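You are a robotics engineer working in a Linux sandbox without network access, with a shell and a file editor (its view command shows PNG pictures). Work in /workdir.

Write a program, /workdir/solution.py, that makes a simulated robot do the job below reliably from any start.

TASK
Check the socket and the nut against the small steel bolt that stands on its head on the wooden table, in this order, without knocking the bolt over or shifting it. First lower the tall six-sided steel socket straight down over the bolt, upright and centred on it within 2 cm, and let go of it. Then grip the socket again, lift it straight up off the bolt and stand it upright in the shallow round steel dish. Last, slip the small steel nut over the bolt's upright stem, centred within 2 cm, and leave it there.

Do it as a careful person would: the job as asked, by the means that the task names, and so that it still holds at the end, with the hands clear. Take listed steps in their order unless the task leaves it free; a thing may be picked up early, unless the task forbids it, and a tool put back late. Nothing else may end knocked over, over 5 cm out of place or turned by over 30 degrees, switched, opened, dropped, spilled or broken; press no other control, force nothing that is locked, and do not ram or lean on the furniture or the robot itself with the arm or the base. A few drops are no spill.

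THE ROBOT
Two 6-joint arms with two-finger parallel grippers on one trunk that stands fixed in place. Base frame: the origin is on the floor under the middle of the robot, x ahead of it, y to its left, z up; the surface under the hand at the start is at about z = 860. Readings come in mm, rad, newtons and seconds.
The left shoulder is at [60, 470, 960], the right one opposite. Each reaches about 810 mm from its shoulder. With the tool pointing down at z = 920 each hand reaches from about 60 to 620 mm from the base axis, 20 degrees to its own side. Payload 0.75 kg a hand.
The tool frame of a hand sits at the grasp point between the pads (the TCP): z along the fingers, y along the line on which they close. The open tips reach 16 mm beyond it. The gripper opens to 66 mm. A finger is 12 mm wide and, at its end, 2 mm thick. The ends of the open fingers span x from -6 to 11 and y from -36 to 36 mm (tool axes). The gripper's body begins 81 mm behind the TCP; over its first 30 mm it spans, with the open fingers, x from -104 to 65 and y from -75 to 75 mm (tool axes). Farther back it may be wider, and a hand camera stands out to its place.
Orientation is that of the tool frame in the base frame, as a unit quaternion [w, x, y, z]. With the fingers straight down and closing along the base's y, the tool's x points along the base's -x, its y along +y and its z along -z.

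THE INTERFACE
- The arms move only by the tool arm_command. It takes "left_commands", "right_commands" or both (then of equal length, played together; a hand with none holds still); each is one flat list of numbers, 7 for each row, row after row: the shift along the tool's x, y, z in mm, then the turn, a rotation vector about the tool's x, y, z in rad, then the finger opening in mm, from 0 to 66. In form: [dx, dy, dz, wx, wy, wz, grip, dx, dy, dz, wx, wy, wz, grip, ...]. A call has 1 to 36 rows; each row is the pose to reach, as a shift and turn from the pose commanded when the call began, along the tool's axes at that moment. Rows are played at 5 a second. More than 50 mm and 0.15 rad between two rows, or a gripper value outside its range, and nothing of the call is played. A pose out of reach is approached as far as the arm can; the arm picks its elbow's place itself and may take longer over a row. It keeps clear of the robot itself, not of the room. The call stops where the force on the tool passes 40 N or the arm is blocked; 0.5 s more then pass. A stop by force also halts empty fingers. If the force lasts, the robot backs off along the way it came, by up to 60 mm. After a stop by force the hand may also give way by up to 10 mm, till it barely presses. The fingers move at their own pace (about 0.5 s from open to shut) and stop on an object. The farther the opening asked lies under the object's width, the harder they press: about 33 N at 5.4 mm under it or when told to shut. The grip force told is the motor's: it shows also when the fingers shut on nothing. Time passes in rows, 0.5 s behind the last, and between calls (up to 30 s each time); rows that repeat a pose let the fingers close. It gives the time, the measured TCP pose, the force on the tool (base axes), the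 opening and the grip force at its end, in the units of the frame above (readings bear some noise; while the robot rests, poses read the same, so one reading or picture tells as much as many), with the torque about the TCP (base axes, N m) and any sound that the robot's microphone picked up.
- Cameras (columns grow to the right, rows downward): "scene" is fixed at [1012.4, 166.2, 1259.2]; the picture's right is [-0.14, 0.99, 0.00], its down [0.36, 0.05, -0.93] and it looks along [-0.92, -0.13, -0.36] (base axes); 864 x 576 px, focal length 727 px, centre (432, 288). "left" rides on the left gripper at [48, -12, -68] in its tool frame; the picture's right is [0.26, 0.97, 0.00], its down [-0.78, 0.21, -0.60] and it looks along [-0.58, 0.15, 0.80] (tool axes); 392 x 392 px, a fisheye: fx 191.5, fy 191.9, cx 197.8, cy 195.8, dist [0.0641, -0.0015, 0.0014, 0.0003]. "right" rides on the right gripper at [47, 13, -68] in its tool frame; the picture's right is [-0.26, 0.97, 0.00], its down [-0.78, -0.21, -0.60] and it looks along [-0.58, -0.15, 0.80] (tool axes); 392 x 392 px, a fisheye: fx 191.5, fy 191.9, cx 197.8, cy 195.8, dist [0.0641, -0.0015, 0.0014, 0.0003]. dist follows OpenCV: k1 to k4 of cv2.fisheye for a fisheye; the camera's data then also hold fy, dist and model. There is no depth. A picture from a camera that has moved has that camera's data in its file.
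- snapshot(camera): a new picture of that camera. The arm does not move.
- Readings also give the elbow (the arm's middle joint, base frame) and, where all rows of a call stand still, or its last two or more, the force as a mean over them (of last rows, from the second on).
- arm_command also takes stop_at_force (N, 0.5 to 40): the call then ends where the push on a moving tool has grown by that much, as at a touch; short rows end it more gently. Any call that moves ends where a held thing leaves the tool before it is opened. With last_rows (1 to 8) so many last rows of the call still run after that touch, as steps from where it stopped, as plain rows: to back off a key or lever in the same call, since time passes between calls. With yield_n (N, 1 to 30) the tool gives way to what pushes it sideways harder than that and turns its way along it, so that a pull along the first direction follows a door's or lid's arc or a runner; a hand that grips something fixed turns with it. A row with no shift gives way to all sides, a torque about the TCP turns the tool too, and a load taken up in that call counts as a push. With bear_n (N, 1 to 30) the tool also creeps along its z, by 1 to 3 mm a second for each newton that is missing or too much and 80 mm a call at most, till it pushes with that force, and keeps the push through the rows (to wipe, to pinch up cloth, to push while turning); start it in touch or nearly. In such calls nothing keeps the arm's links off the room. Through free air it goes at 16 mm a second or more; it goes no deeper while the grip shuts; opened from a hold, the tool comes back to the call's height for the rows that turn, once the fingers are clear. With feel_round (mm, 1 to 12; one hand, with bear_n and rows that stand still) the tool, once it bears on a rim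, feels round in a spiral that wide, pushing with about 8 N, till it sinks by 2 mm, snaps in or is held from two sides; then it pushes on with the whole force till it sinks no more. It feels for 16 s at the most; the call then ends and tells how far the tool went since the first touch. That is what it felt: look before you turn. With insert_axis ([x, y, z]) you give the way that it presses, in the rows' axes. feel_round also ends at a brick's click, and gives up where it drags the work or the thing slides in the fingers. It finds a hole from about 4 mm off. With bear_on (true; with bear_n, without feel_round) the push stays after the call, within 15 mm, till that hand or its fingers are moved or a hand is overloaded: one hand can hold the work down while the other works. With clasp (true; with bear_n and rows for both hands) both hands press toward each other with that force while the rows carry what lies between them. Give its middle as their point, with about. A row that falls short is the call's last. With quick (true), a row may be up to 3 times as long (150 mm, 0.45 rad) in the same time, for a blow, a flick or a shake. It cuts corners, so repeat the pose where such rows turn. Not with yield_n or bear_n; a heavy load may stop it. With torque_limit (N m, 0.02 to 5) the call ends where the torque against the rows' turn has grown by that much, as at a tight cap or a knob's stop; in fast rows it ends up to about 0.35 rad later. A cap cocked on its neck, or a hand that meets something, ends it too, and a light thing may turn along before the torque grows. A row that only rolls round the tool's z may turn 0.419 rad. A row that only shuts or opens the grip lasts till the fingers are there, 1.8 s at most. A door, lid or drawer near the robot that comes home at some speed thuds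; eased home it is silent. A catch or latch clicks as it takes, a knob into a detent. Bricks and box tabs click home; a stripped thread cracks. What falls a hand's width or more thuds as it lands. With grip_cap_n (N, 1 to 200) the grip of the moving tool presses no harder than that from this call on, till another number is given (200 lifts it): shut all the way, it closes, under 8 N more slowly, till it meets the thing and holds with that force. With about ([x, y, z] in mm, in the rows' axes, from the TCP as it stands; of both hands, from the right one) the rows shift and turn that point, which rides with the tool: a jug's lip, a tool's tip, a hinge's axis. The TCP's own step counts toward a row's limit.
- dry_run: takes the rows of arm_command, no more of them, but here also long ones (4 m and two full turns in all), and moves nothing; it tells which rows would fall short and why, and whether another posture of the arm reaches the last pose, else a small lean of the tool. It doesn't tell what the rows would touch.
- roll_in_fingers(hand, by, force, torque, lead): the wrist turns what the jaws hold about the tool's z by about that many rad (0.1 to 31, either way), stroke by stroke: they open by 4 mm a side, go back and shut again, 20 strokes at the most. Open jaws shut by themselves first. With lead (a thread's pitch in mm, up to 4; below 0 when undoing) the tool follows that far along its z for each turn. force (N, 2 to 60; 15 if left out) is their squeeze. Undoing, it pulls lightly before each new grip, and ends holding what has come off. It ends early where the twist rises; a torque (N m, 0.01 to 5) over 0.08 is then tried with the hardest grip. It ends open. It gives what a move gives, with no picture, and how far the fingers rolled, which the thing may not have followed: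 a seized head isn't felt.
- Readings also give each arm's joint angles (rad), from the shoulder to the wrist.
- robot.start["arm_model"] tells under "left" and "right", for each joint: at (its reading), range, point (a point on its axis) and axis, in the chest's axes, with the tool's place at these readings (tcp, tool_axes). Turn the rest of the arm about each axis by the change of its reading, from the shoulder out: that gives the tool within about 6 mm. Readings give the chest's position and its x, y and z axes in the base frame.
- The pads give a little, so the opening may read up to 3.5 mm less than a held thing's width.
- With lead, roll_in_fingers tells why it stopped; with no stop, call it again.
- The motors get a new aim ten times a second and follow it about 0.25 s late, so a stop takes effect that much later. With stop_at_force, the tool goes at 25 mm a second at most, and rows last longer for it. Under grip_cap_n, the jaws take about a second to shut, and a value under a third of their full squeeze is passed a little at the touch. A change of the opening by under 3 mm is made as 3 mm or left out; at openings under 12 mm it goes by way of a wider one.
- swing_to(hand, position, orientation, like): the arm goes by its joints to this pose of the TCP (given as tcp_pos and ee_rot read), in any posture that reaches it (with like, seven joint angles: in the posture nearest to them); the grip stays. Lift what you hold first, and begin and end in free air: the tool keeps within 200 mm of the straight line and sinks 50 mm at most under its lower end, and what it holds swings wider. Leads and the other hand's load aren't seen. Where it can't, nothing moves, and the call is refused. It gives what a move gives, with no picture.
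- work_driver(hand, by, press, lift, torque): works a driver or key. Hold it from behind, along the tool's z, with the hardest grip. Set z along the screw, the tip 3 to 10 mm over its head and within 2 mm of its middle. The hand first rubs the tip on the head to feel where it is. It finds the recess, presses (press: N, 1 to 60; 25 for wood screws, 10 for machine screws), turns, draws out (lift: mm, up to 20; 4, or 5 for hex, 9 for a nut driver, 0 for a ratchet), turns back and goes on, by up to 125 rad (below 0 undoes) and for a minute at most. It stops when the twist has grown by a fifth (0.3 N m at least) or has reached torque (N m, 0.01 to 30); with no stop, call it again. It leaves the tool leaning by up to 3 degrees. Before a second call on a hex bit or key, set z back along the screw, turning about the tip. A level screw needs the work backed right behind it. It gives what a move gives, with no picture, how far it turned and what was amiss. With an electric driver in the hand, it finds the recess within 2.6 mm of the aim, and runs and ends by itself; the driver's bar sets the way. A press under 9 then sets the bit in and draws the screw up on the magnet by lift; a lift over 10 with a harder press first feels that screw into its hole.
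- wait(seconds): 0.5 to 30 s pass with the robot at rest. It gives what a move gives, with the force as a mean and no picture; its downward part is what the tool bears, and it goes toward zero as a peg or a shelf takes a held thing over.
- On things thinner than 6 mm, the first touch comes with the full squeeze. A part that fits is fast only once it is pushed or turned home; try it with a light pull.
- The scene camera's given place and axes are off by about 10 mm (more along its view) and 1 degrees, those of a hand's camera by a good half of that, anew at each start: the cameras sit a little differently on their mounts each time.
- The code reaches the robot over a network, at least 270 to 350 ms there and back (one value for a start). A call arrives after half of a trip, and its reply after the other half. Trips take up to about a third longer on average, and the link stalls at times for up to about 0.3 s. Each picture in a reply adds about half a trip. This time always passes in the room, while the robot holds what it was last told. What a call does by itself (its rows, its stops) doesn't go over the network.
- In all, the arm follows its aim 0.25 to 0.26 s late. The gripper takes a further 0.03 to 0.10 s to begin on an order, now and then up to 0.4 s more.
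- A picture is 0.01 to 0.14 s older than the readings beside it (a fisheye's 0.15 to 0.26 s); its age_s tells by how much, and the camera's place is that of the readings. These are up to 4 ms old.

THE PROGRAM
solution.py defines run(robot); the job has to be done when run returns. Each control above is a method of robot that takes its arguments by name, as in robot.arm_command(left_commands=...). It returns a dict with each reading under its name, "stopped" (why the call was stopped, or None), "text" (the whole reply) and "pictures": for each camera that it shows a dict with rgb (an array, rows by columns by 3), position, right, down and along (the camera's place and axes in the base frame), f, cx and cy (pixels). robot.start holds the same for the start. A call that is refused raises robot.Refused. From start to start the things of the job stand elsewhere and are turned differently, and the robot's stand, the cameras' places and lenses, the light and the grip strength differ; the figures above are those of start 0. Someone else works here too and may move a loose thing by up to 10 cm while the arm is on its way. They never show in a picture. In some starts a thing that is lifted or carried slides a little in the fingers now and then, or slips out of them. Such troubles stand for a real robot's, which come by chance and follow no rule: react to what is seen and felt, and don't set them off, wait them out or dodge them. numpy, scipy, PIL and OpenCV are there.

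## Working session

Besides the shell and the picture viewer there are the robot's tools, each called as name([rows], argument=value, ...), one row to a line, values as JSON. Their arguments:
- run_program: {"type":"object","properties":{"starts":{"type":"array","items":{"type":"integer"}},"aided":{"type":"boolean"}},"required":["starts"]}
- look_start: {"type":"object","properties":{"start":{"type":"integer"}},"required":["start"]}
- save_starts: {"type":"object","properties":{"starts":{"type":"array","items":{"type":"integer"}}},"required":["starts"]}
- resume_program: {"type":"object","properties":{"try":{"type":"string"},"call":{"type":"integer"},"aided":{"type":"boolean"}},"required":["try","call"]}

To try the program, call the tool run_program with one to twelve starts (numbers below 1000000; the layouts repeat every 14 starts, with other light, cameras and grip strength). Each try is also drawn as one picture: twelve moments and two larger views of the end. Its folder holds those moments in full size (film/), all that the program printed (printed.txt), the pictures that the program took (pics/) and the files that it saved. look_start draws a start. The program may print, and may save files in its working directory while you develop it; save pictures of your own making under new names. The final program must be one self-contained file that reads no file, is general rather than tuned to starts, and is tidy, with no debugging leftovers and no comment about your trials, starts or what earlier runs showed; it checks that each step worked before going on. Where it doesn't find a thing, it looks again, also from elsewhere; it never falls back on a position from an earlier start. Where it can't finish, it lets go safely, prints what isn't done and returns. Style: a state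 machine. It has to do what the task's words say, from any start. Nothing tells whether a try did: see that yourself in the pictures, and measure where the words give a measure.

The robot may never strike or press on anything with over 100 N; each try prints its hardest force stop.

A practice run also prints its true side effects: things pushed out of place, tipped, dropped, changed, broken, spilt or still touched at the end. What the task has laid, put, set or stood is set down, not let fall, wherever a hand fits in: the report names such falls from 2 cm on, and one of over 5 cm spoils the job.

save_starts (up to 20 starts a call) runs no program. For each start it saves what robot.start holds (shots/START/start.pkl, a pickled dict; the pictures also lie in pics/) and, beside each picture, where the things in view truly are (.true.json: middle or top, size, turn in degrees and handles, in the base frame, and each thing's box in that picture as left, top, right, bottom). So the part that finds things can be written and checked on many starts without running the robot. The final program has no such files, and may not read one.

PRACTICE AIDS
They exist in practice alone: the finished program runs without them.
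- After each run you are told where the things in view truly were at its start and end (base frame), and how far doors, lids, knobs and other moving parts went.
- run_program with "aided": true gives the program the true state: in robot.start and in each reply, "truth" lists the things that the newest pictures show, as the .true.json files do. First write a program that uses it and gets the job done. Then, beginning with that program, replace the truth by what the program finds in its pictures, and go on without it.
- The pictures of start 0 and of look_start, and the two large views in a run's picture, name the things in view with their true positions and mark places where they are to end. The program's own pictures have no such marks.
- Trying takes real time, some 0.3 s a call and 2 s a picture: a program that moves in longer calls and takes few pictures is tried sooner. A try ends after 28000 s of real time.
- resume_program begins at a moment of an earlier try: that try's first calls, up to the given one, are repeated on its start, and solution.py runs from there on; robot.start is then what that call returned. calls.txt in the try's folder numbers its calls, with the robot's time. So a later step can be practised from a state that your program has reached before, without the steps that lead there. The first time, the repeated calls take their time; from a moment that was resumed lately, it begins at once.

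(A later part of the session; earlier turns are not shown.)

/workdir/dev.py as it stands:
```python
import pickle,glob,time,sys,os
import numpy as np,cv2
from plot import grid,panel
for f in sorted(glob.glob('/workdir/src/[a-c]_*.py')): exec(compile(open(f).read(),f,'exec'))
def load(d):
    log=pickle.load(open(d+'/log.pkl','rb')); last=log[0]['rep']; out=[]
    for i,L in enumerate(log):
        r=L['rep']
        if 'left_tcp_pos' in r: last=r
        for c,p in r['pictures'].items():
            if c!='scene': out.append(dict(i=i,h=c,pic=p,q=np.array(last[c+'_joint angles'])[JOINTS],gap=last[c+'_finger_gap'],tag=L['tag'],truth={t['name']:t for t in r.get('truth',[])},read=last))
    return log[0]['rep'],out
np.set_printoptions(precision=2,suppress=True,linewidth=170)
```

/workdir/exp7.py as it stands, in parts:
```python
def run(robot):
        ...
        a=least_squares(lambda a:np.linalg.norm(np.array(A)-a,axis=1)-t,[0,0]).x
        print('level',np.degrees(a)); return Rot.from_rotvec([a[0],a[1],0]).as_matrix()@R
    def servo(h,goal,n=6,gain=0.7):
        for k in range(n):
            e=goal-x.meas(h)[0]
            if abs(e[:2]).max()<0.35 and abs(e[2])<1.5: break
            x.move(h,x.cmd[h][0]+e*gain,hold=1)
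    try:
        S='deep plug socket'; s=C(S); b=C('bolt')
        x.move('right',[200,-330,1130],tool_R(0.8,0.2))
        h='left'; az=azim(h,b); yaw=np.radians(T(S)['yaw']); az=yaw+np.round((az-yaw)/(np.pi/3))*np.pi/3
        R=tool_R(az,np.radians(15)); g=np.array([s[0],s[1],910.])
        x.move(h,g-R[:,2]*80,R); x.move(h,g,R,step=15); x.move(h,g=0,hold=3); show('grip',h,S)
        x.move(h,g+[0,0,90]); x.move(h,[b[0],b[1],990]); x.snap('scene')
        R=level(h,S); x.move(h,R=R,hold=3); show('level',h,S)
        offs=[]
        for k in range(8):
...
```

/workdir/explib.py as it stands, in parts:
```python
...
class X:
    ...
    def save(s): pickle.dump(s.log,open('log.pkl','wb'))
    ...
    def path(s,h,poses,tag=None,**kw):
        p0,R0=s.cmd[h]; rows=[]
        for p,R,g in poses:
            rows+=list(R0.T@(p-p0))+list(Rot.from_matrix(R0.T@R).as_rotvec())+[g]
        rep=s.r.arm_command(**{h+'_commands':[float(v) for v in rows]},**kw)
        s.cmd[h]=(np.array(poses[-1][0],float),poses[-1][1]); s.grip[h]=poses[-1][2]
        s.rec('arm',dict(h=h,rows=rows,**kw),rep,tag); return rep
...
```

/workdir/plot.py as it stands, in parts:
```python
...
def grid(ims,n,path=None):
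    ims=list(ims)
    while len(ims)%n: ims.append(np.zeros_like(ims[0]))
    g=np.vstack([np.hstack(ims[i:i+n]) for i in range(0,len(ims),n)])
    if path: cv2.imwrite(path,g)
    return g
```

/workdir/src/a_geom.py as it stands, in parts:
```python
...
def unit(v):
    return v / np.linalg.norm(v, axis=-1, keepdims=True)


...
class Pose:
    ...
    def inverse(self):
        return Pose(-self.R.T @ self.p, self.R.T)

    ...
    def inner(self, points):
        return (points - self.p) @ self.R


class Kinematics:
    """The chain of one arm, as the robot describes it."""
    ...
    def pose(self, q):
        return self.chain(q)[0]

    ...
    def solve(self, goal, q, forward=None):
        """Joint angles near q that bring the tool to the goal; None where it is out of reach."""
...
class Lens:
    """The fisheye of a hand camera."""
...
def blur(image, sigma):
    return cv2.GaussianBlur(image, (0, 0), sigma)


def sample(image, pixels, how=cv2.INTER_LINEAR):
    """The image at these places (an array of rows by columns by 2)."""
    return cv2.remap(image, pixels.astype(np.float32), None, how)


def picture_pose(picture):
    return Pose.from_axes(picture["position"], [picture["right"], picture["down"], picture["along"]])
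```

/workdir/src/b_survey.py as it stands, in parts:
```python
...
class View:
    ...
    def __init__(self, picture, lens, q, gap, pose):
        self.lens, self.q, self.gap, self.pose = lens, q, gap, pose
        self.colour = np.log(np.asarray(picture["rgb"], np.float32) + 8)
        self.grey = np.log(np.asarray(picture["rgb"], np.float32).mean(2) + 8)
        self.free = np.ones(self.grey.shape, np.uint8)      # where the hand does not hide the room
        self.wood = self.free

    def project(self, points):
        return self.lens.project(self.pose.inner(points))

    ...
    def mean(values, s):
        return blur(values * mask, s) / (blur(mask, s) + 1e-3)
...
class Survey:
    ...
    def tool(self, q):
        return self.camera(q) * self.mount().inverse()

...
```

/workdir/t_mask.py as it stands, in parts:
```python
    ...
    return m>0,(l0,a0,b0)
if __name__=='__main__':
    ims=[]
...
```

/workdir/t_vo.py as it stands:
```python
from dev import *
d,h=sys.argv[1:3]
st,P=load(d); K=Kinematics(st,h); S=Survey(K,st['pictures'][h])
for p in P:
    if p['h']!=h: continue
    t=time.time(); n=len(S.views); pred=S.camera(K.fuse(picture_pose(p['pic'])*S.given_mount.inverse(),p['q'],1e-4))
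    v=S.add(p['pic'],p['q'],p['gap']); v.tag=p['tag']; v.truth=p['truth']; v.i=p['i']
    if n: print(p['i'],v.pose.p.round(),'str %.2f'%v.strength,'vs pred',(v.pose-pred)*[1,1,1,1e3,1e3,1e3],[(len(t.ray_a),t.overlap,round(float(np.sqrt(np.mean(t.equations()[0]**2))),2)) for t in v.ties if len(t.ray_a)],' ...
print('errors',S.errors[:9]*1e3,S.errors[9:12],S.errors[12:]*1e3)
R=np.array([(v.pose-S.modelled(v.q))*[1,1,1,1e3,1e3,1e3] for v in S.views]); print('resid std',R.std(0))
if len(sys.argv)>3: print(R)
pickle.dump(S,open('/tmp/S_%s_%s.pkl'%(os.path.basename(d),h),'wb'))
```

View /workdir/pics/a.png

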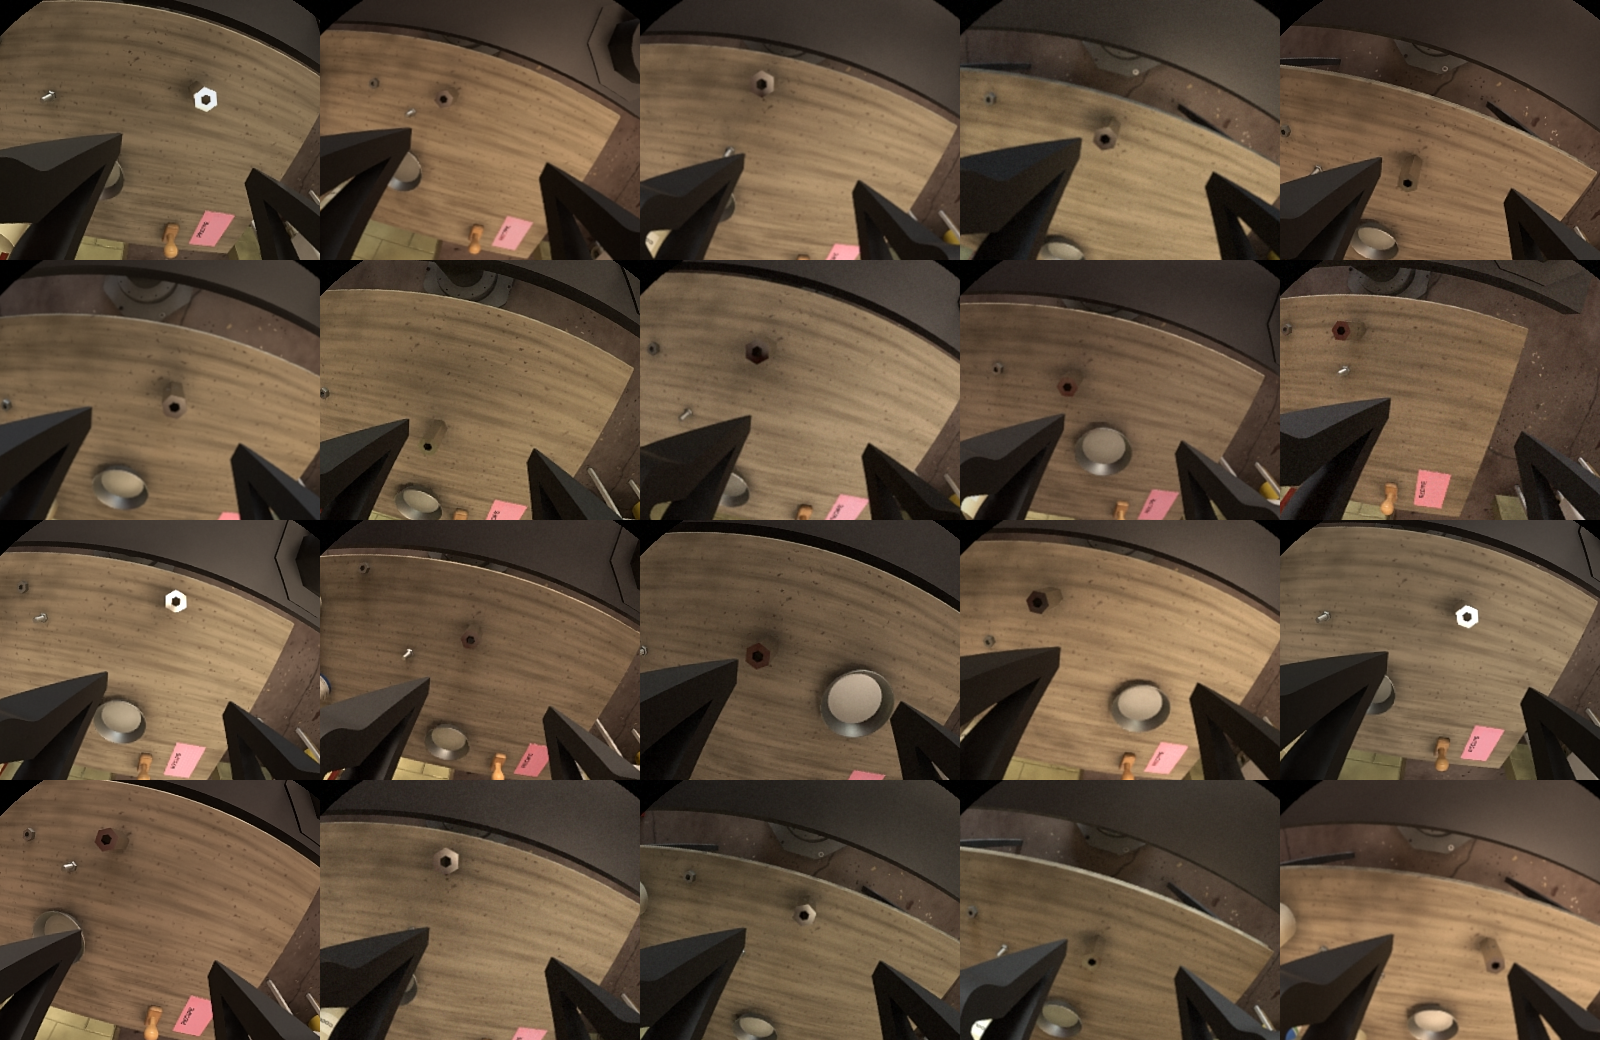

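```bash
cd /workdir && rm pics/a.png; python3 - <<'E'
from dev import *
ims=[]
for d,h,i in (('runs/008_start0','right',1),('runs/006_start2','left',4),('runs/006_start7','left',4),('runs/008_start0','right',-1)):
    st,P=load(d); P=[p for p in P if p['h']==h]; p=P[i]
    im=(255*(np.asarray(p['pic']['rgb'])/255.)**0.6).astype(np.uint8)[...,::-1]
    ims.append(cv2.resize(im[100:300,30:370],None,fx=2.2,fy=2.2,interpolation=cv2.INTER_CUBIC)); print(p['gap'])
grid(ims,2,'pics/a.png')
E
```

```text
66.0
66.1
66.0
17.8
```

View /workdir/pics/a.png

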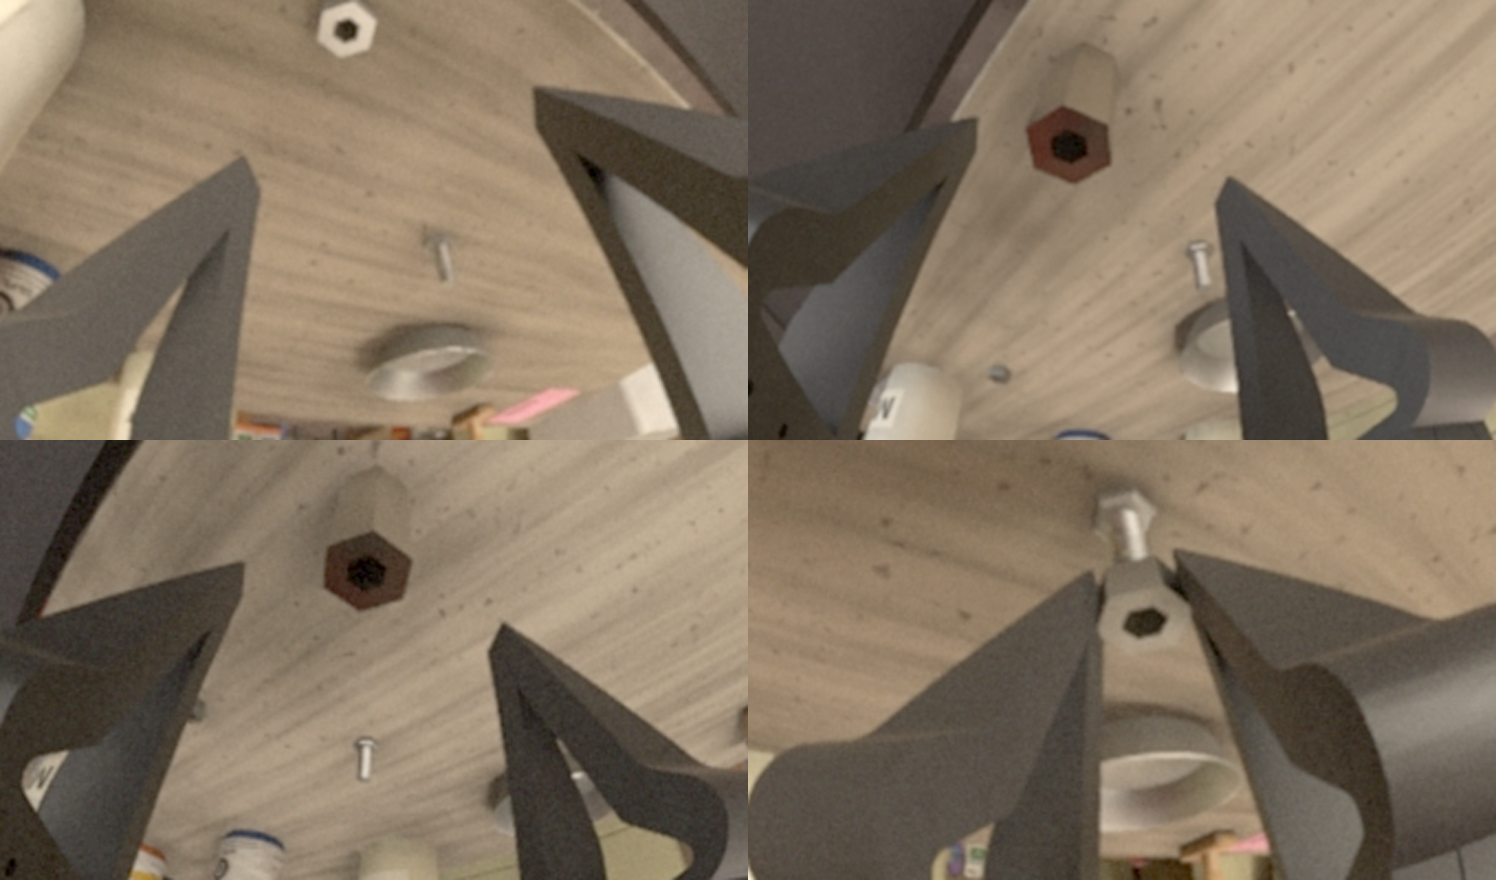

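```bash
cd /workdir && cat > src/a_gfit.py <<'E'


# ---------------------------------------------------------------- fitting outlines to pictures

def pieces(corners, count, margin=0.12):
    """Cuts the line through the corners into `count` short pieces a side: an array of pairs of ends."""
    corners = np.asarray(corners, float)
    cuts = np.linspace(margin, 1 - margin, count + 1)[:, None]
    points = corners[..., :-1, None, :] * (1 - cuts) + corners[..., 1:, None, :] * cuts
    return np.stack([points[..., :-1, :], points[..., 1:, :]], -2).reshape(*corners.shape[:-2], -1, 2, corners.shape[-1])


def normals(ends):
    """Across each piece, toward its left as one follows it in the picture."""
    along = unit(ends[..., 1, :] - ends[..., 0, :] + 1e-9)
    return np.stack([along[..., 1], -along[..., 0]], -1)


def slopes(image, ends, offsets):
    """How steeply each colour rises across each piece, at these offsets from it in pixels."""
    share = np.linspace(0.07, 0.93, 7)[:, None]
    line = ends[:, None, 0] * (1 - share) + ends[:, None, 1] * share
    across = np.concatenate([offsets - 0.5, offsets + 0.5])
    where = line[:, None] + normals(ends)[:, None, None] * across[:, None, None]
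    values = sample(image, where.reshape(len(ends), -1, 2), cv2.INTER_CUBIC)
    values = values.reshape(len(ends), 2, len(offsets), len(share), -1).mean(3)
    return values[:, 1] - values[:, 0]


def find_edges(image, ends, rising, reach):
    """The offset and the steepness of the nearest strong edge at each piece.
    Where `rising` is set, only edges that grow brighter along the normal count."""
    offsets = np.arange(-reach - 0.5, reach + 0.51, 0.25)
    slope = slopes(image, ends, offsets)
    steep = np.where(np.reshape(rising, (-1, 1)), np.maximum(slope.mean(2), 0), np.sqrt((slope ** 2).mean(2)))
    before, here, after = steep[:, :-4], steep[:, 2:-2], steep[:, 4:]
    peaks = (here >= steep[:, 1:-3]) & (here > steep[:, 3:-1]) & (2 * here > before + after)
    best = (peaks * here * np.exp(-0.5 * (offsets[2:-2] / reach) ** 2)).argmax(1)
    before, here, after, found = [a[np.arange(len(ends)), best] for a in (before, here, after, peaks)]
    fine = 0.25 * (after - before) / np.maximum(2 * here - before - after, 1e-6)
    return offsets[2:-2][best] + np.clip(fine, -0.25, 0.25), here * found


def fit_outline(outline, guess, spread, reaches):
    """Adjusts the parameters of outline(x) until it lies on edges in the pictures.
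    outline gives a list of (image, ends of pieces in pixels, rising, which pieces are in sight).
    Returns the parameters, their standard errors and the share of pieces that met an edge."""
    x, spread = np.array(guess, float), np.array(spread, float)

    def middles(values):
        return np.concatenate([ends.mean(1) for _, ends, _, _ in outline(values)])
    for reach in reaches:
        parts = outline(x)
        offset, steep = np.concatenate([find_edges(*part[:3], reach) for part in parts], 1)
        ends, in_sight = [np.concatenate([part[i] for part in parts]) for i in (1, 3)]
        length = np.linalg.norm(ends[:, 1] - ends[:, 0], axis=1)
        noise = np.hypot(0.15, 2.5 / (steep * np.sqrt(length) + 1e-3))
        weight = in_sight / noise
        J = np.column_stack([((middles(x + step) - ends.mean(1)) * normals(ends)).sum(1) * 100
                             for step in np.diag(spread / 100)])
        prior, step, trust = (guess - x) / spread, np.zeros(len(x)), weight / np.hypot(1, offset / reach)
        for _ in range(8):
            A = J * trust[:, None]
            H = A.T @ A + np.eye(len(x))
            step = np.linalg.solve(H, A.T @ (offset * trust) + prior)
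            misfit = offset - J @ step
            trust = weight / np.hypot(1, misfit / np.maximum(1.5 * noise, reach / 6))
        x += step * spread
    met = in_sight & (abs(misfit) < 0.7) & (steep > 1.5)
    return x, np.sqrt(np.diag(np.linalg.inv(H))) * spread, met.sum() / max(in_sight.sum(), 1)


def edge_score(image, ends, rising):
    """How well each of many outlines (outlines by pieces by 2 by 2, in pixels) lies on edges, piece by piece."""
    middle, across = ends.mean(2), normals(ends)
    slope = np.concatenate([sample(image, m + a * 0.7) - sample(image, m - a * 0.7)
                            for m, a in zip(*[np.array_split(v, len(ends) // 30000 + 1) for v in (middle, across)])]) / 1.4
    return np.where(rising, slope.mean(2), np.sqrt((slope ** 2).mean(2)))


def lattice(*axes):
    return np.stack(np.meshgrid(*axes, indexing="ij"), -1).reshape(-1, len(axes))
E
cat > t_fing.py <<'E'
from dev import *
G0=np.array([14,19,-25, 4.5,0.5,16, -5,0,16, -12,0,-25.])
def wire(G,gap):
    c=G.reshape(4,3)+[0,gap/2,0]
    e=np.concatenate([pieces(c[:2],6,0.05),pieces(c[1:3],2,0.2),pieces(c[2:],5,0.05)])
    return np.concatenate([e,(e*[1,-1,1])[:,::-1]])
data=[]
for n in range(20):
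    st=pickle.load(open(f'shots/{n}/start.pkl','rb'))
    for h in('left','right'):
        pic=st['pictures'][h]; K=Kinematics(st,h); M=K.tool.inverse()*picture_pose(pic)
        data.append(dict(n=n,h=h,M=M,L=Lens(pic),im=np.asarray(pic['rgb'],np.float32),gap=st[h+'_finger_gap']))
print(data[0]['M'].p,data[1]['M'].p,data[2]['M'].p)
def coarse(d,G):
    T=lattice(*[np.arange(-16,17,2.)]*3); W=wire(G,d['gap'])
    e=d['L'].project(d['M'].inner(W[None]-T[:,None,None]))
    s=edge_score(np.log(blur(d['im'],2.0)+10)[...,[0,0,0]].copy(),e,True); s=np.clip(s,-0.05,0.08).mean(1)
    return T[s.argmax()],s.max()
G=np.load('/tmp/G.npy') if os.path.exists('/tmp/G.npy') else G0
for it in range(2):
  for d in data:
    t,s=coarse(d,G); d['s']=s
    f=lambda x,G=G:[(blur(d['im'],0.7),d['L'].project((d['M']+x).inner(wire(G,d['gap']))),True,np.ones(26,bool))]
    d['x'],d['sd'],d['met']=fit_outline(f,np.r_[t,0,0,0],[6]*3+[0.008]*3,[5,4,3,2,2])
  good=[d for d in data if d['met']>(0.3 if it==0 else 0.6)]
  for reach in (4,3,2,2):
    for d in good:
        e=d['L'].project((d['M']+d['x']).inner(wire(G,d['gap']))); o,st=find_edges(blur(d['im'],0.7),e,True,reach); d['nrm']=normals(e); d['tgt']=e.mean(1)+d['nrm']*o[:,None]; d['w']=(st>3)/0.3
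    def res(p):
        r=[(p[:12]-G0)/[8,8,0.01,3,2,0.3,3,0.3,0.3,8,0.3,0.01]]
        for d,x in zip(good,p[12:].reshape(-1,6)):
            e=d['L'].project((d['M']+x).inner(wire(p[:12],d['gap']))).mean(1); u=((e-d['tgt'])*d['nrm']).sum(1)*d['w']; r+=[np.sign(u)*np.sqrt(4*np.log1p(u*u/4)),x/([5]*3+[0.008]*3)]
        return np.concatenate(r)
    from scipy.sparse import lil_matrix
    sp=lil_matrix((12+32*len(good),12+6*len(good))); sp[:,:12]=1
    for i in range(len(good)): sp[12+32*i:44+32*i,12+6*i:18+6*i]=1
    p=np.r_[G,np.concatenate([d['x'] for d in good])]
    p=least_squares(res,p,jac_sparsity=sp,x_scale=np.r_[[1]*12,([1]*3+[0.01]*3)*len(good)],max_nfev=25).x; G=p[:12]
    for d,x in zip(good,p[12:].reshape(-1,6)): d['x']=x
    print(len(good),G,np.sqrt(np.mean(res(p)**2)))
np.save('/tmp/G.npy',G)
X=np.array([d['x']*[1,1,1,1e3,1e3,1e3] for d in good]); print('mean',X.mean(0),'std',X.std(0))
for d in data[:6]+data[14:16]: print(d['n'],d['h'],d['x']*[1,1,1,1e3,1e3,1e3],d['sd']*[1,1,1,1e3,1e3,1e3])
print([round(d['met'],2).item() for d in data])
ims=[]
for d in data[:6]:
    im=cv2.resize((255*(d['im']/255)**0.6).astype(np.uint8)[...,::-1],None,fx=2,fy=2,interpolation=cv2.INTER_CUBIC)
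    for e in d['L'].project((d['M']+d['x']).inner(wire(G,d['gap']))): cv2.line(im,*[tuple(np.round((p*2+0.5)*16).astype(int)) for p in e],(0,255,0),1,cv2.LINE_AA,4)
    ims.append(im[200:560,30:750])
grid(ims,2,'pics/a.png')
E
rm -f /tmp/G.npy; time python3 t_fing.py
```

```text
[ 47.65 -11.38 -68.33] [ 47.74  11.62 -67.88] [ 47.4  -14.05 -68.42]
22 [ 16.02  17.28 -25.     6.09   0.62  15.8   -2.38  -0.22  16.06  -8.64  -0.49 -25.  ] 1.4953838368828578
22 [ 15.95  17.4  -25.     6.72   0.44  15.75  -2.66  -0.29  16.13  -8.92  -0.39 -25.  ] 1.4125120414367245
22 [ 16.58  16.1  -25.     6.56   0.26  15.75  -2.48  -0.45  16.14  -9.05  -0.23 -25.  ] 1.1775190931930788
22 [ 16.29  16.05 -25.     6.55   0.19  15.75  -2.92  -0.35  16.17  -8.43  -0.41 -25.  ] 1.132040327560892Traceback (most recent call last):
  File "/workdir/t_fing.py", line 37, in <module>
    p=np.r_[G,np.concatenate([d['x'] for d in good])]
              ~~~~~~~~~~~~~~^^^^^^^^^^^^^^^^^^^^^^^^
ValueError: need at least one array to concatenate

real	0m11.827s
user	0m11.152s
sys	0m0.745s
```

```bash
cd /workdir && sed -i 's/return np.concatenate(\[e,(e\*\[1,-1,1\])\[:,::-1\]\])/return np.concatenate([e[:,::-1],e*[1,-1,1]])/' t_fing.py && rm -f /tmp/G.npy pics/a.png; time python3 t_fing.py
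```

```text
[ 47.65 -11.38 -68.33] [ 47.74  11.62 -67.88] [ 47.4  -14.05 -68.42]
40 [ 16.75  15.54 -25.     7.97  -0.76  16.09  -1.68  -1.14  15.49 -14.13   1.73 -25.  ] 0.8034513612595863
40 [ 16.99  15.07 -25.     8.09  -0.88  16.07  -1.58  -1.19  15.47 -14.33   1.88 -25.  ] 0.7342809018470177
40 [ 16.92  15.25 -25.     8.11  -0.89  16.05  -1.6   -1.19  15.47 -14.38   1.9  -25.  ] 0.6310188765530911
40 [ 16.92  15.25 -25.     8.1   -0.89  16.06  -1.6   -1.2   15.46 -14.39   1.9  -25.  ] 0.6196254214964358
39 [ 17.38  15.06 -25.     8.45  -0.88  16.09  -1.2   -1.21  15.45 -13.97   1.88 -25.  ] 0.7496125184291152
39 [ 17.38  15.1  -25.     8.48  -0.9   16.1   -1.18  -1.23  15.45 -13.97   1.89 -25.  ] 0.70846124492815
39 [ 17.36  15.22 -25.     8.52  -0.92  16.09  -1.16  -1.24  15.46 -14.03   1.91 -25.  ] 0.5936134421450743
39 [ 17.37  15.18 -25.     8.52  -0.92  16.09  -1.17  -1.24  15.46 -14.02   1.91 -25.  ] 0.5796525665804106
mean [-0.57 -0.57  2.16  1.02  0.12  0.28] std [5.53 3.89 4.95 5.31 5.42 5.91]
0 left [-8.57 -7.64  4.19  5.66 -8.98  1.76] [0.1  0.19 0.12 1.95 1.59 1.25]
0 right [-3.04 -5.53  3.05 -5.59 -5.38  2.99] [0.11 0.25 0.11 2.17 1.9  1.58]
1 left [ -7.56   8.38   4.33   1.09  -9.83 -10.62] [0.09 0.2  0.09 1.9  1.52 1.12]
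1 right [1.07 0.04 1.05 2.79 1.8  6.81] [0.11 0.26 0.12 2.19 1.63 1.64]
2 left [ 8.15  1.02 -6.61 -0.53 -3.63 -2.7 ] [0.14 0.34 0.14 2.48 1.92 2.09]
2 right [ 1.43 -0.43 -0.05 -2.79  0.08  1.65] [0.11 0.27 0.12 2.24 1.71 1.77]
7 left [ 5.87 -3.19 -2.97  3.33  3.32 -1.94] [0.14 0.31 0.14 2.4  1.87 2.01]
7 right [ 3.84  2.89 -3.84  0.97  0.13 -9.08] [0.14 0.31 0.15 2.51 1.86 1.91]
[0.92, 0.92, 1.0, 1.0, 1.0, 1.0, 1.0, 1.0, 1.0, 1.0, 0.96, 0.96, 0.96, 1.0, 1.0, 0.92, 0.96, 0.88, 0.85, 0.38, 1.0, 1.0, 0.88, 0.85, 0.65, 0.85, 1.0, 1.0, 0.96, 1.0, 0.88, 0.92, 1.0, 0.92, 0.96, 1.0, 0.96, 0.69, 1.0, 1.0]
real	0m16.277s
user	0m15.662s
sys	0m0.693s
```

```bash
cd /workdir && python3 - <<'E'
s=open('t_fing.py').read()
s=s.replace("r=[(p[:12]-G0)/[8,8,0.01,3,2,0.3,3,0.3,0.3,8,0.3,0.01]]","r=[(p[:12]-G0)/[20,20,0.01,20,5,1,20,5,1,20,5,0.01]]")
s=s.replace("x/([5]*3+[0.008]*3)]","x/([5]*3+[0.006]*3) if (d['n'],d['h']) not in VO else (x-np.r_[VO[d['n'],d['h']],0,0,0])/([0.7]*3+[0.006]*3)]")
s=s.replace("data=[]","VO={(0,'left'):(-6.5,-8.35,1.2),(0,'right'):(-0.33,-4.89,2.96),(2,'left'):(10.97,1.2,-9.68),(2,'right'):(4.98,-0.17,-2.63),(7,'left'):(7.58,-3.5,-5.89),(7,'right'):(6.29,3.83,-5.39)}\ndata=[]")
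s=s.replace("max_nfev=25","max_nfev=60,tr_options=dict(atol=1e-12,btol=1e-12)")
open('t_fing.py','w').write(s)
E
time python3 t_fing.py
```

```text
[ 47.65 -11.38 -68.33] [ 47.74  11.62 -67.88] [ 47.4  -14.05 -68.42]
40 [ 18.43  16.67 -25.     9.9   -0.17  15.85   0.22  -0.63  14.77 -13.37   2.94 -25.  ] 0.7903812796564719
40 [ 18.43  16.75 -25.     9.87  -0.14  15.98   0.18  -0.6   14.89 -13.53   3.02 -25.  ] 0.7163259632558511
40 [ 18.34  16.97 -25.     9.87  -0.14  15.95   0.15  -0.59  14.88 -13.6    3.06 -25.  ] 0.5866175239800241
40 [ 18.32  17.   -25.     9.86  -0.13  15.96   0.13  -0.58  14.89 -13.64   3.08 -25.  ] 0.5856228901527846
39 [ 18.44  16.87 -25.     9.94  -0.15  15.93   0.25  -0.61  14.84 -13.48   3.02 -25.  ] 0.7511722796667872
39 [ 18.41  16.96 -25.     9.89  -0.12  16.04   0.18  -0.58  14.94 -13.56   3.06 -25.  ] 0.6559584201206831
39 [ 18.38  17.03 -25.     9.9   -0.11  16.01   0.17  -0.57  14.96 -13.6    3.08 -25.  ] 0.5778745432306016
39 [ 18.37  17.06 -25.     9.91  -0.12  16.01   0.17  -0.57  14.95 -13.6    3.08 -25.  ] 0.5755731433425163
mean [ 1.79 -0.62  0.05  0.97  0.06 -0.26] std [5.75 4.   5.   3.6  3.87 5.52]
0 left [-6.73 -8.5   2.02  1.31 -4.97  1.14] [0.11 0.21 0.13 2.04 1.66 1.28]
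0 right [-0.76 -5.11  1.01 -3.07 -5.86  4.06] [0.12 0.27 0.11 2.3  1.97 1.64]
1 left [ -5.64   8.17   2.03   0.19  -6.13 -10.36] [0.09 0.21 0.09 1.99 1.59 1.16]
1 right [ 3.49  0.53 -1.08  4.64  1.36  6.42] [0.12 0.27 0.13 2.31 1.69 1.69]
2 left [10.82  0.86 -9.05 -0.42 -3.82 -1.22] [0.15 0.37 0.15 2.62 1.96 2.15]
2 right [ 3.97 -0.06 -2.22 -1.35 -1.34  1.13] [0.12 0.29 0.13 2.35 1.77 1.82]
7 left [ 8.39 -3.77 -5.2   0.9   3.59 -2.01] [0.15 0.33 0.15 2.49 1.93 2.04]
7 right [ 6.35  3.7  -5.88  4.85 -1.14 -7.37] [0.15 0.33 0.16 2.62 1.92 1.96]
[0.92, 0.92, 1.0, 1.0, 1.0, 1.0, 1.0, 1.0, 0.96, 1.0, 0.96, 0.96, 0.96, 1.0, 1.0, 0.92, 0.96, 0.88, 0.85, 0.31, 1.0, 1.0, 0.88, 0.85, 0.62, 0.85, 1.0, 1.0, 0.96, 1.0, 0.88, 0.92, 1.0, 0.92, 0.96, 1.0, 0.96, 0.69, 1.0, 1.0]
real	0m16.618s
user	0m15.853s
sys	0m0.709s
```

```bash
cd /workdir
for a in "006_start0 left" "006_start0 right" "006_start2 left" "006_start2 right" "006_start7 left" "006_start7 right" "008_start0 right" "007_start0 left"; do set -- $a; python3 t_vo.py runs/$1 $2 | tail -1; done; rm -f pics/a.png; python3 - <<'E'
from dev import *
ims=[]
for f in ['006_start0_left','006_start0_right','006_start2_left','006_start2_right','006_start7_left','006_start7_right','008_start0_right']:
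    S=pickle.load(open('/tmp/S_%s.pkl'%f,'rb'))
    b=np.array([v.truth['bolt']['centre'] for v in S.views if 'bolt' in v.truth][0])
    V=sorted(S.views,key=lambda v:np.linalg.norm(v.pose.p-b))[:3] if f[:3]=='006' else [S.views[i] for i in (-6,-5,-4,-3,-2,-1)]
    for v in V:
        c=v.project(b).round().astype(int); im=np.clip(np.exp(v.colour)-8,0,255)[c[1]-30:c[1]+30,c[0]-30:c[0]+30,::-1]
        ims.append(cv2.resize(np.clip(im*130/np.median(im[...,2]),0,255).astype(np.uint8),None,fx=4,fy=4,interpolation=cv2.INTER_CUBIC))
grid(ims,6,'pics/a.png')
E
```

```text
resid std [0.2  0.17 0.56 0.43 0.97 0.64]
resid std [0.16 0.16 0.16 0.62 0.81 0.46]
resid std [0.28 0.43 0.34 0.45 0.72 0.8 ]
resid std [0.12 0.2  0.19 0.27 0.41 0.36]
resid std [0.19 0.22 0.32 1.95 0.99 1.09]
resid std [0.15 0.11 0.08 0.75 0.38 0.52]
resid std [0.25 0.16 0.13 0.93 0.97 0.3 ]
resid std [0.07 0.09 0.07 0.05 0.29 0.15]
numpy/_core/fromnumeric.py:3860: RuntimeWarning: Mean of empty slice.
  return _methods._mean(a, axis=axis, dtype=dtype,
numpy/_core/_methods.py:144: RuntimeWarning: invalid value encountered in divide
  ret = ret.dtype.type(ret / rcount)
Traceback (most recent call last):
  File "<stdin>", line 9, in <module>
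cv2.error: OpenCV(4.12.0) /io/opencv/modules/imgproc/src/resize.cpp:4208: error: (-215:Assertion failed) !ssize.empty() in function 'resize'
```

```bash
cd /workdir && python3 - <<'E'
from dev import *
ims=[]
for f in ['006_start0_left','006_start0_right','006_start2_left','006_start2_right','006_start7_left','006_start7_right','008_start0_right']:
    S=pickle.load(open('/tmp/S_%s.pkl'%f,'rb'))
    b=np.array([v.truth['bolt']['centre'] for v in S.views if 'bolt' in v.truth][0])
    V=sorted([v for v in S.views if abs(v.project(b)-196).max()<150],key=lambda v:np.linalg.norm(v.pose.p-b))[:3] if f[:3]=='006' else [S.views[i] for i in (-6,-5,-4,-3,-2,-1)]
    for v in V:
        c=v.project(b).round().astype(int); im=np.clip(np.exp(v.colour)-8,0,255)[c[1]-30:c[1]+30,c[0]-30:c[0]+30,::-1]
        ims.append(cv2.resize(np.clip(im*130/np.median(im[...,2]),0,255).astype(np.uint8),None,fx=4,fy=4,interpolation=cv2.INTER_CUBIC))
grid(ims,6,'pics/a.png')
E
```

```text
(no output)
```

View /workdir/pics/a.png

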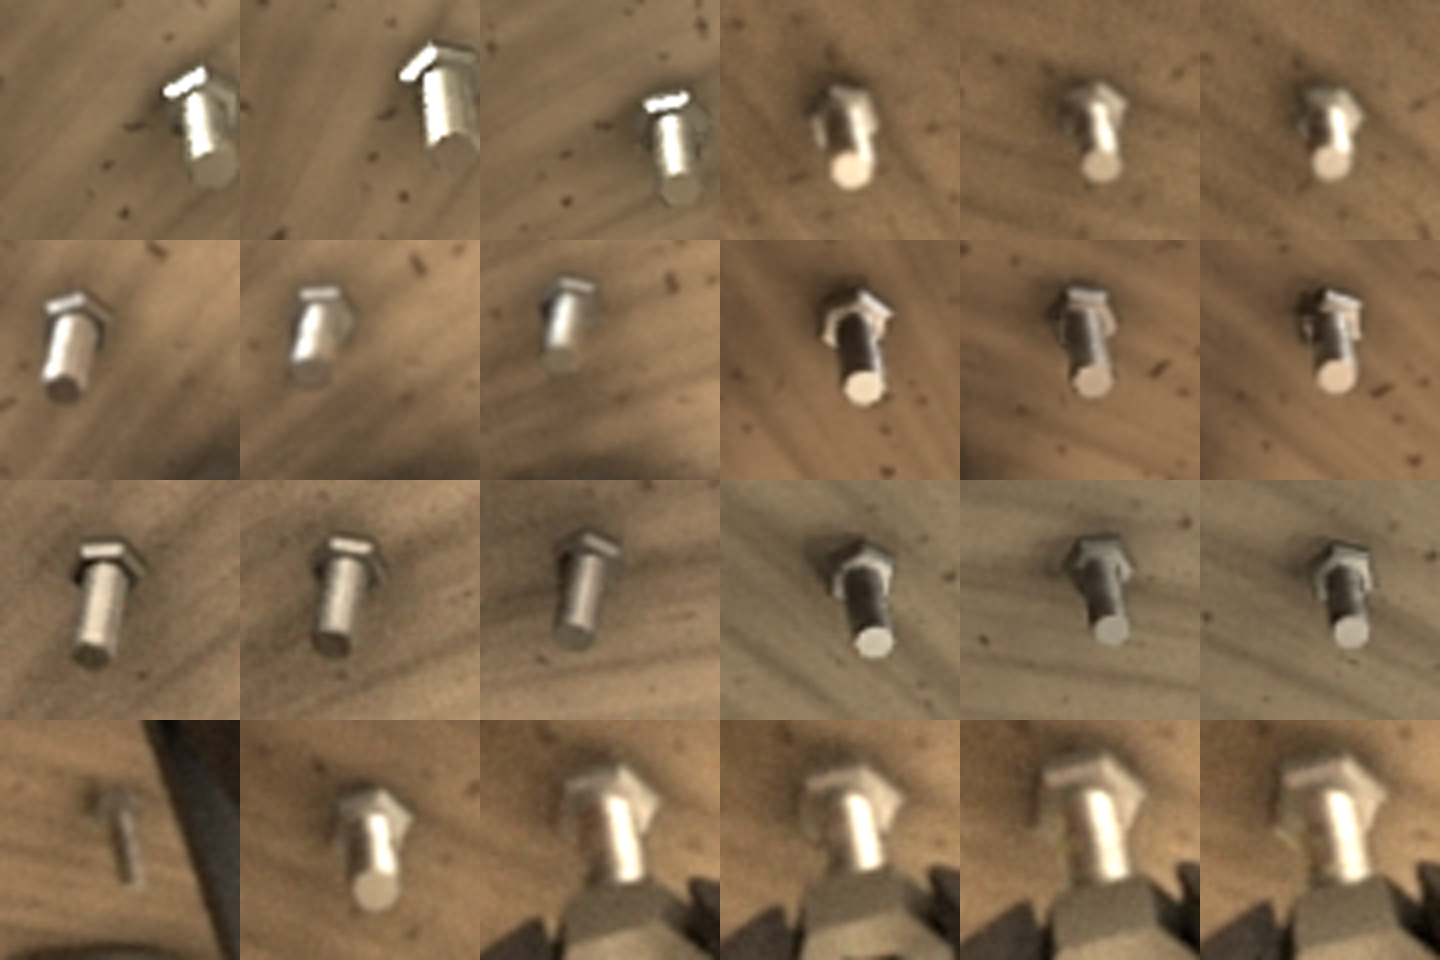

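```bash
cd /workdir && python3 - <<'E'
s=open('src/b_survey.py').read()
s=s.replace("""        self.colour = np.log(np.asarray(picture["rgb"], np.float32) + 8)
        self.grey = np.log(np.asarray(picture["rgb"], np.float32).mean(2) + 8)
""","""        rgb = np.asarray(picture["rgb"], np.float32)
        self.image = blur(rgb, 0.6)
        self.colour, self.grey = np.log(rgb + 8), np.log(rgb.mean(2) + 8)
""")
open('src/b_survey.py','w').write(s)
E
cat > t_dims.py <<'E'
from dev import *
def ring(c,r,z,n,yaw=0):
    a=yaw+np.arange(n+1)*2*np.pi/n
    return np.column_stack([c[0]+r*np.cos(a),c[1]+r*np.sin(a),np.full(n+1,z)])
def chords(p): return np.stack([p[:-1],p[1:]],1)
def facing(e,c,eye): 
    m=e.mean(1)[:,:2]; return (unit(m-c[:2])*unit(eye[:2]-m)).sum(1)*np.linalg.norm(eye[:2]-m,axis=1)/np.linalg.norm(eye-e.mean(1),axis=1)
def hexo(x,v):
    X,Y,yaw,w,hole,z,zh=x
    o=pieces(ring(x,w/3**.5,z,6,yaw),2); i=pieces(ring(x,hole/3**.5,zh,6,yaw),1,0.15); b=pieces(ring(x,w/3**.5,860,6,yaw),2)
    e=v.project(np.concatenate([o,i,b])); return v.image,e,np.r_[[False]*12,[True]*6,[False]*12],np.r_[np.ones(18,bool),facing(b,x,v.pose.p)>0.2]&(abs(e-196).max((1,2))<170)
def bolto(x,v):
    X,Y,yaw,w,d,zt,zh=x; eye=v.pose.p
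    t=chords(ring(x,d/2/np.cos(np.pi/12)**(2/3),zt,12)); o=pieces(ring(x,w/3**.5,zh,6,yaw),2); b=pieces(ring(x,w/3**.5,860,6,yaw),2)
    m=o.mean(1); u=eye-m; s=np.clip(((x[:2]-m[:,:2])*u[:,:2]).sum(1)/(u[:,:2]**2).sum(1),0,(zt-zh)/u[:,2]); vis=np.linalg.norm(m[:,:2]+u[:,:2]*s[:,None]-x[:2],axis=1)>d/2+1.5
    e=v.project(np.concatenate([t,o,b])); return v.image,e,np.zeros(36,bool),np.r_[np.ones(12,bool),vis,facing(b,x,eye)>0.2]&(abs(e-196).max((1,2))<170)
def draw(parts):
    out=[]
    for im,e,_,ok in parts:
        c=e.mean((0,1)); r=max(20,abs(e-c).max()*1.3); k=110/r; A=np.array([[k,0,110-k*c[0]],[0,k,110-k*c[1]]])
        o=cv2.warpAffine(im[...,::-1].copy(),A,(220,220),flags=cv2.INTER_CUBIC); o=np.clip(o*130/np.median(o[...,2]),0,255).astype(np.uint8)
        for p in e[ok]: cv2.line(o,*[tuple(np.round((A@np.r_[q,1])*16).astype(int)) for q in p],(0,255,0),1,cv2.LINE_AA,4)
        out.append(o)
    return out
if __name__=='__main__':
  ims=[]
  for name,tag,f,x0,sp in (('nut','n',hexo,[19,8.55,870,870],[1,1,1,1]),('deep plug socket','s',hexo,[27,12.15,924,924],[1,1,2,2]),('bolt','b',bolto,[16,10,891.4,866.4],[1,1,1,1])):
    for fn in ['006_start0_left','006_start0_right','006_start2_left','006_start2_right','006_start7_left','006_start7_right']:
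        S=pickle.load(open('/tmp/S_%s.pkl'%fn,'rb')); V=[v for v in S.views if v.tag==tag]
        if not V: continue
        for v in V: v.image=blur(np.exp(v.colour)-8,0.6)
        t=V[0].truth[name]; g=np.r_[t['centre'][:2],np.radians(t['yaw']),x0]
        C=lattice(np.arange(-30,31,1.),np.arange(-30,31,1.)); sc=0
        for v in V:
            _,e,r,ok=f(g,v); d=v.project(np.c_[g[:2]+C,np.full(len(C),g[5])])-v.project(np.r_[g[:2],g[5]])
            sc=sc+np.sqrt(np.clip(edge_score(blur(v.image,0.8),e[ok]+d[:,None,None],r[ok]),0,20)).mean(1)
        g[:2]+=C[sc.argmax()]
        x,sd,met=fit_outline(lambda x:[f(x,v) for v in V],g,[2,2,0.1]+sp,[3,2,1.5,1.5])
        print(name[:6],fn[9:],'xy-truth',x[:2]-t['centre'][:2],'yaw %.1f'%(np.degrees(x[2])-t['yaw']),x[3:],'sd',sd,'met %.2f'%met,'per view',*[fit_outline(lambda y:[f(np.r_[y,x[2:]],v)],x[:2],[2,2],[1.5,1.5])[0]-x[:2] for v in V])
        ims+=draw([f(x,V[-2])])
  grid(ims,5,'pics/a.png')
E
rm pics/a.png; python3 t_dims.py
```

```text
nut 0_left xy-truth [14.2   2.37] yaw 20.5 [ 18.22   6.8  869.35 873.36] sd [0.08 0.1  0.03 0.12 0.19 0.16 0.24] met 0.38 per view [-0.05 -0.27] [-0.09  0.2 ] [ 0.   -0.23] [ 0.06 -0.25]
nut 0_right xy-truth [2.53 3.36] yaw -5.4 [ 19.97   8.55 869.38 870.  ] sd [0.08 0.09 0.01 0.06 1.   0.33 1.  ] met 0.61 per view [ 0.15 -0.11] [ 0.02 -0.01] [0.08 0.  ] [-0.07  0.16]
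nut 2_left xy-truth [-14.31   2.04] yaw -14.5 [ 19.12  10.17 871.09 868.44] sd [0.1  0.21 0.03 0.17 0.24 0.19 0.18] met 0.60 per view [0.32 0.1 ] [ 0.   -0.27] [ 0.31 -0.  ] [-0.11  0.05]
nut 2_right xy-truth [-5.64 -7.76] yaw 1.4 [ 18.64   5.81 870.25 867.25] sd [0.14 0.09 0.02 0.1  0.13 0.42 0.43] met 0.51 per view [-0.94 -0.14] [-0.8   0.37] [-1.41  0.36] [-1.04  0.17]
nut 7_left xy-truth [-6.73  1.36] yaw 6.6 [ 19.64   7.96 869.32 865.77] sd [0.13 0.15 0.02 0.12 0.19 0.28 0.32] met 0.50 per view [-0.01  0.05] [-0.25 -0.13] [0.92 0.42] [-0.15 -0.17]
nut 7_right xy-truth [-7.   -0.79] yaw 14.4 [ 17.63   6.75 871.08 867.14] sd [0.11 0.1  0.02 0.09 0.13 0.4  0.45] met 0.54 per view [ 0.29 -0.85] [ 0.58 -0.89] [-0.23 -0.28] [ 0.32 -0.54]
deep p 0_left xy-truth [8.92 8.72] yaw 3.0 [ 27.25  11.25 924.3  921.53] sd [0.12 0.07 0.01 0.08 0.87 0.24 1.26] met 0.49 per view [ 0.68 -0.19] [0.19 0.69] [-0.17  0.23] [-0.14  0.49]
deep p 2_left xy-truth [-11.39  -2.75] yaw 28.6 [ 26.83  12.15 924.49 924.  ] sd [0.04 0.07 0.01 0.05 1.   0.12 2.  ] met 0.70 per view [0.13 0.04] [-0.17 -0.06] [ 0.02 -0.02] [ 0.13 -0.  ]
deep p 7_left xy-truth [-2.26 -2.29] yaw -1.4 [ 27.24  12.94 924.76 921.2 ] sd [0.07 0.08 0.01 0.06 0.91 0.16 1.09] met 0.63 per view [0.11 0.2 ] [-0.19 -0.3 ] [-0.01 -0.04] [0.03 0.11]
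bolt 0_left xy-truth [13.6   9.36] yaw 21.9 [ 14.56   9.07 889.69 862.79] sd [0.09 0.08 0.03 0.14 0.09 0.24 0.25] met 0.57 per view [-0.06 -0.3 ] [ 0.13 -0.1 ] [ 0.09 -0.79] [0.26 0.74]
bolt 0_right xy-truth [1.82 4.19] yaw 3.3 [ 13.91   8.05 891.22 862.64] sd [0.07 0.08 0.03 0.13 0.06 0.23 0.32] met 0.74 per view [-0.06 -0.19] [0.08 0.19] [0.02 0.06] [ 0.01 -0.05]
bolt 2_left xy-truth [-11.07  -3.94] yaw 15.3 [ 13.13   7.45 891.41 865.78] sd [0.06 0.1  0.03 0.16 0.09 0.19 0.22] met 0.75 per view [-0.33  0.26] [-0.04 -0.06] [-0.06 -0.14] [0.2  0.37]
bolt 2_right xy-truth [-4.47 -0.89] yaw 8.4 [ 13.53   7.86 890.93 866.53] sd [0.05 0.07 0.03 0.09 0.05 0.15 0.21] met 0.82 per view [-0.09 -0.19] [0.04 0.14] [ 0.08 -0.02] [-0.01  0.01]
bolt 7_left xy-truth [-2.17 -4.34] yaw 1.9 [ 13.72   7.65 890.78 865.89] sd [0.08 0.08 0.03 0.12 0.08 0.13 0.15] met 0.73 per view [-0.26  0.01] [0.22 0.22] [-0.1  -0.06] [0.11 0.  ]
bolt 7_right xy-truth [-3.81  3.78] yaw 3.4 [ 13.93   7.71 892.02 868.17] sd [0.06 0.06 0.02 0.09 0.05 0.14 0.19] met 0.88 per view [0.09 0.12] [ 0.05 -0.1 ] [-0.16  0.04] [-0.02  0.03]
```

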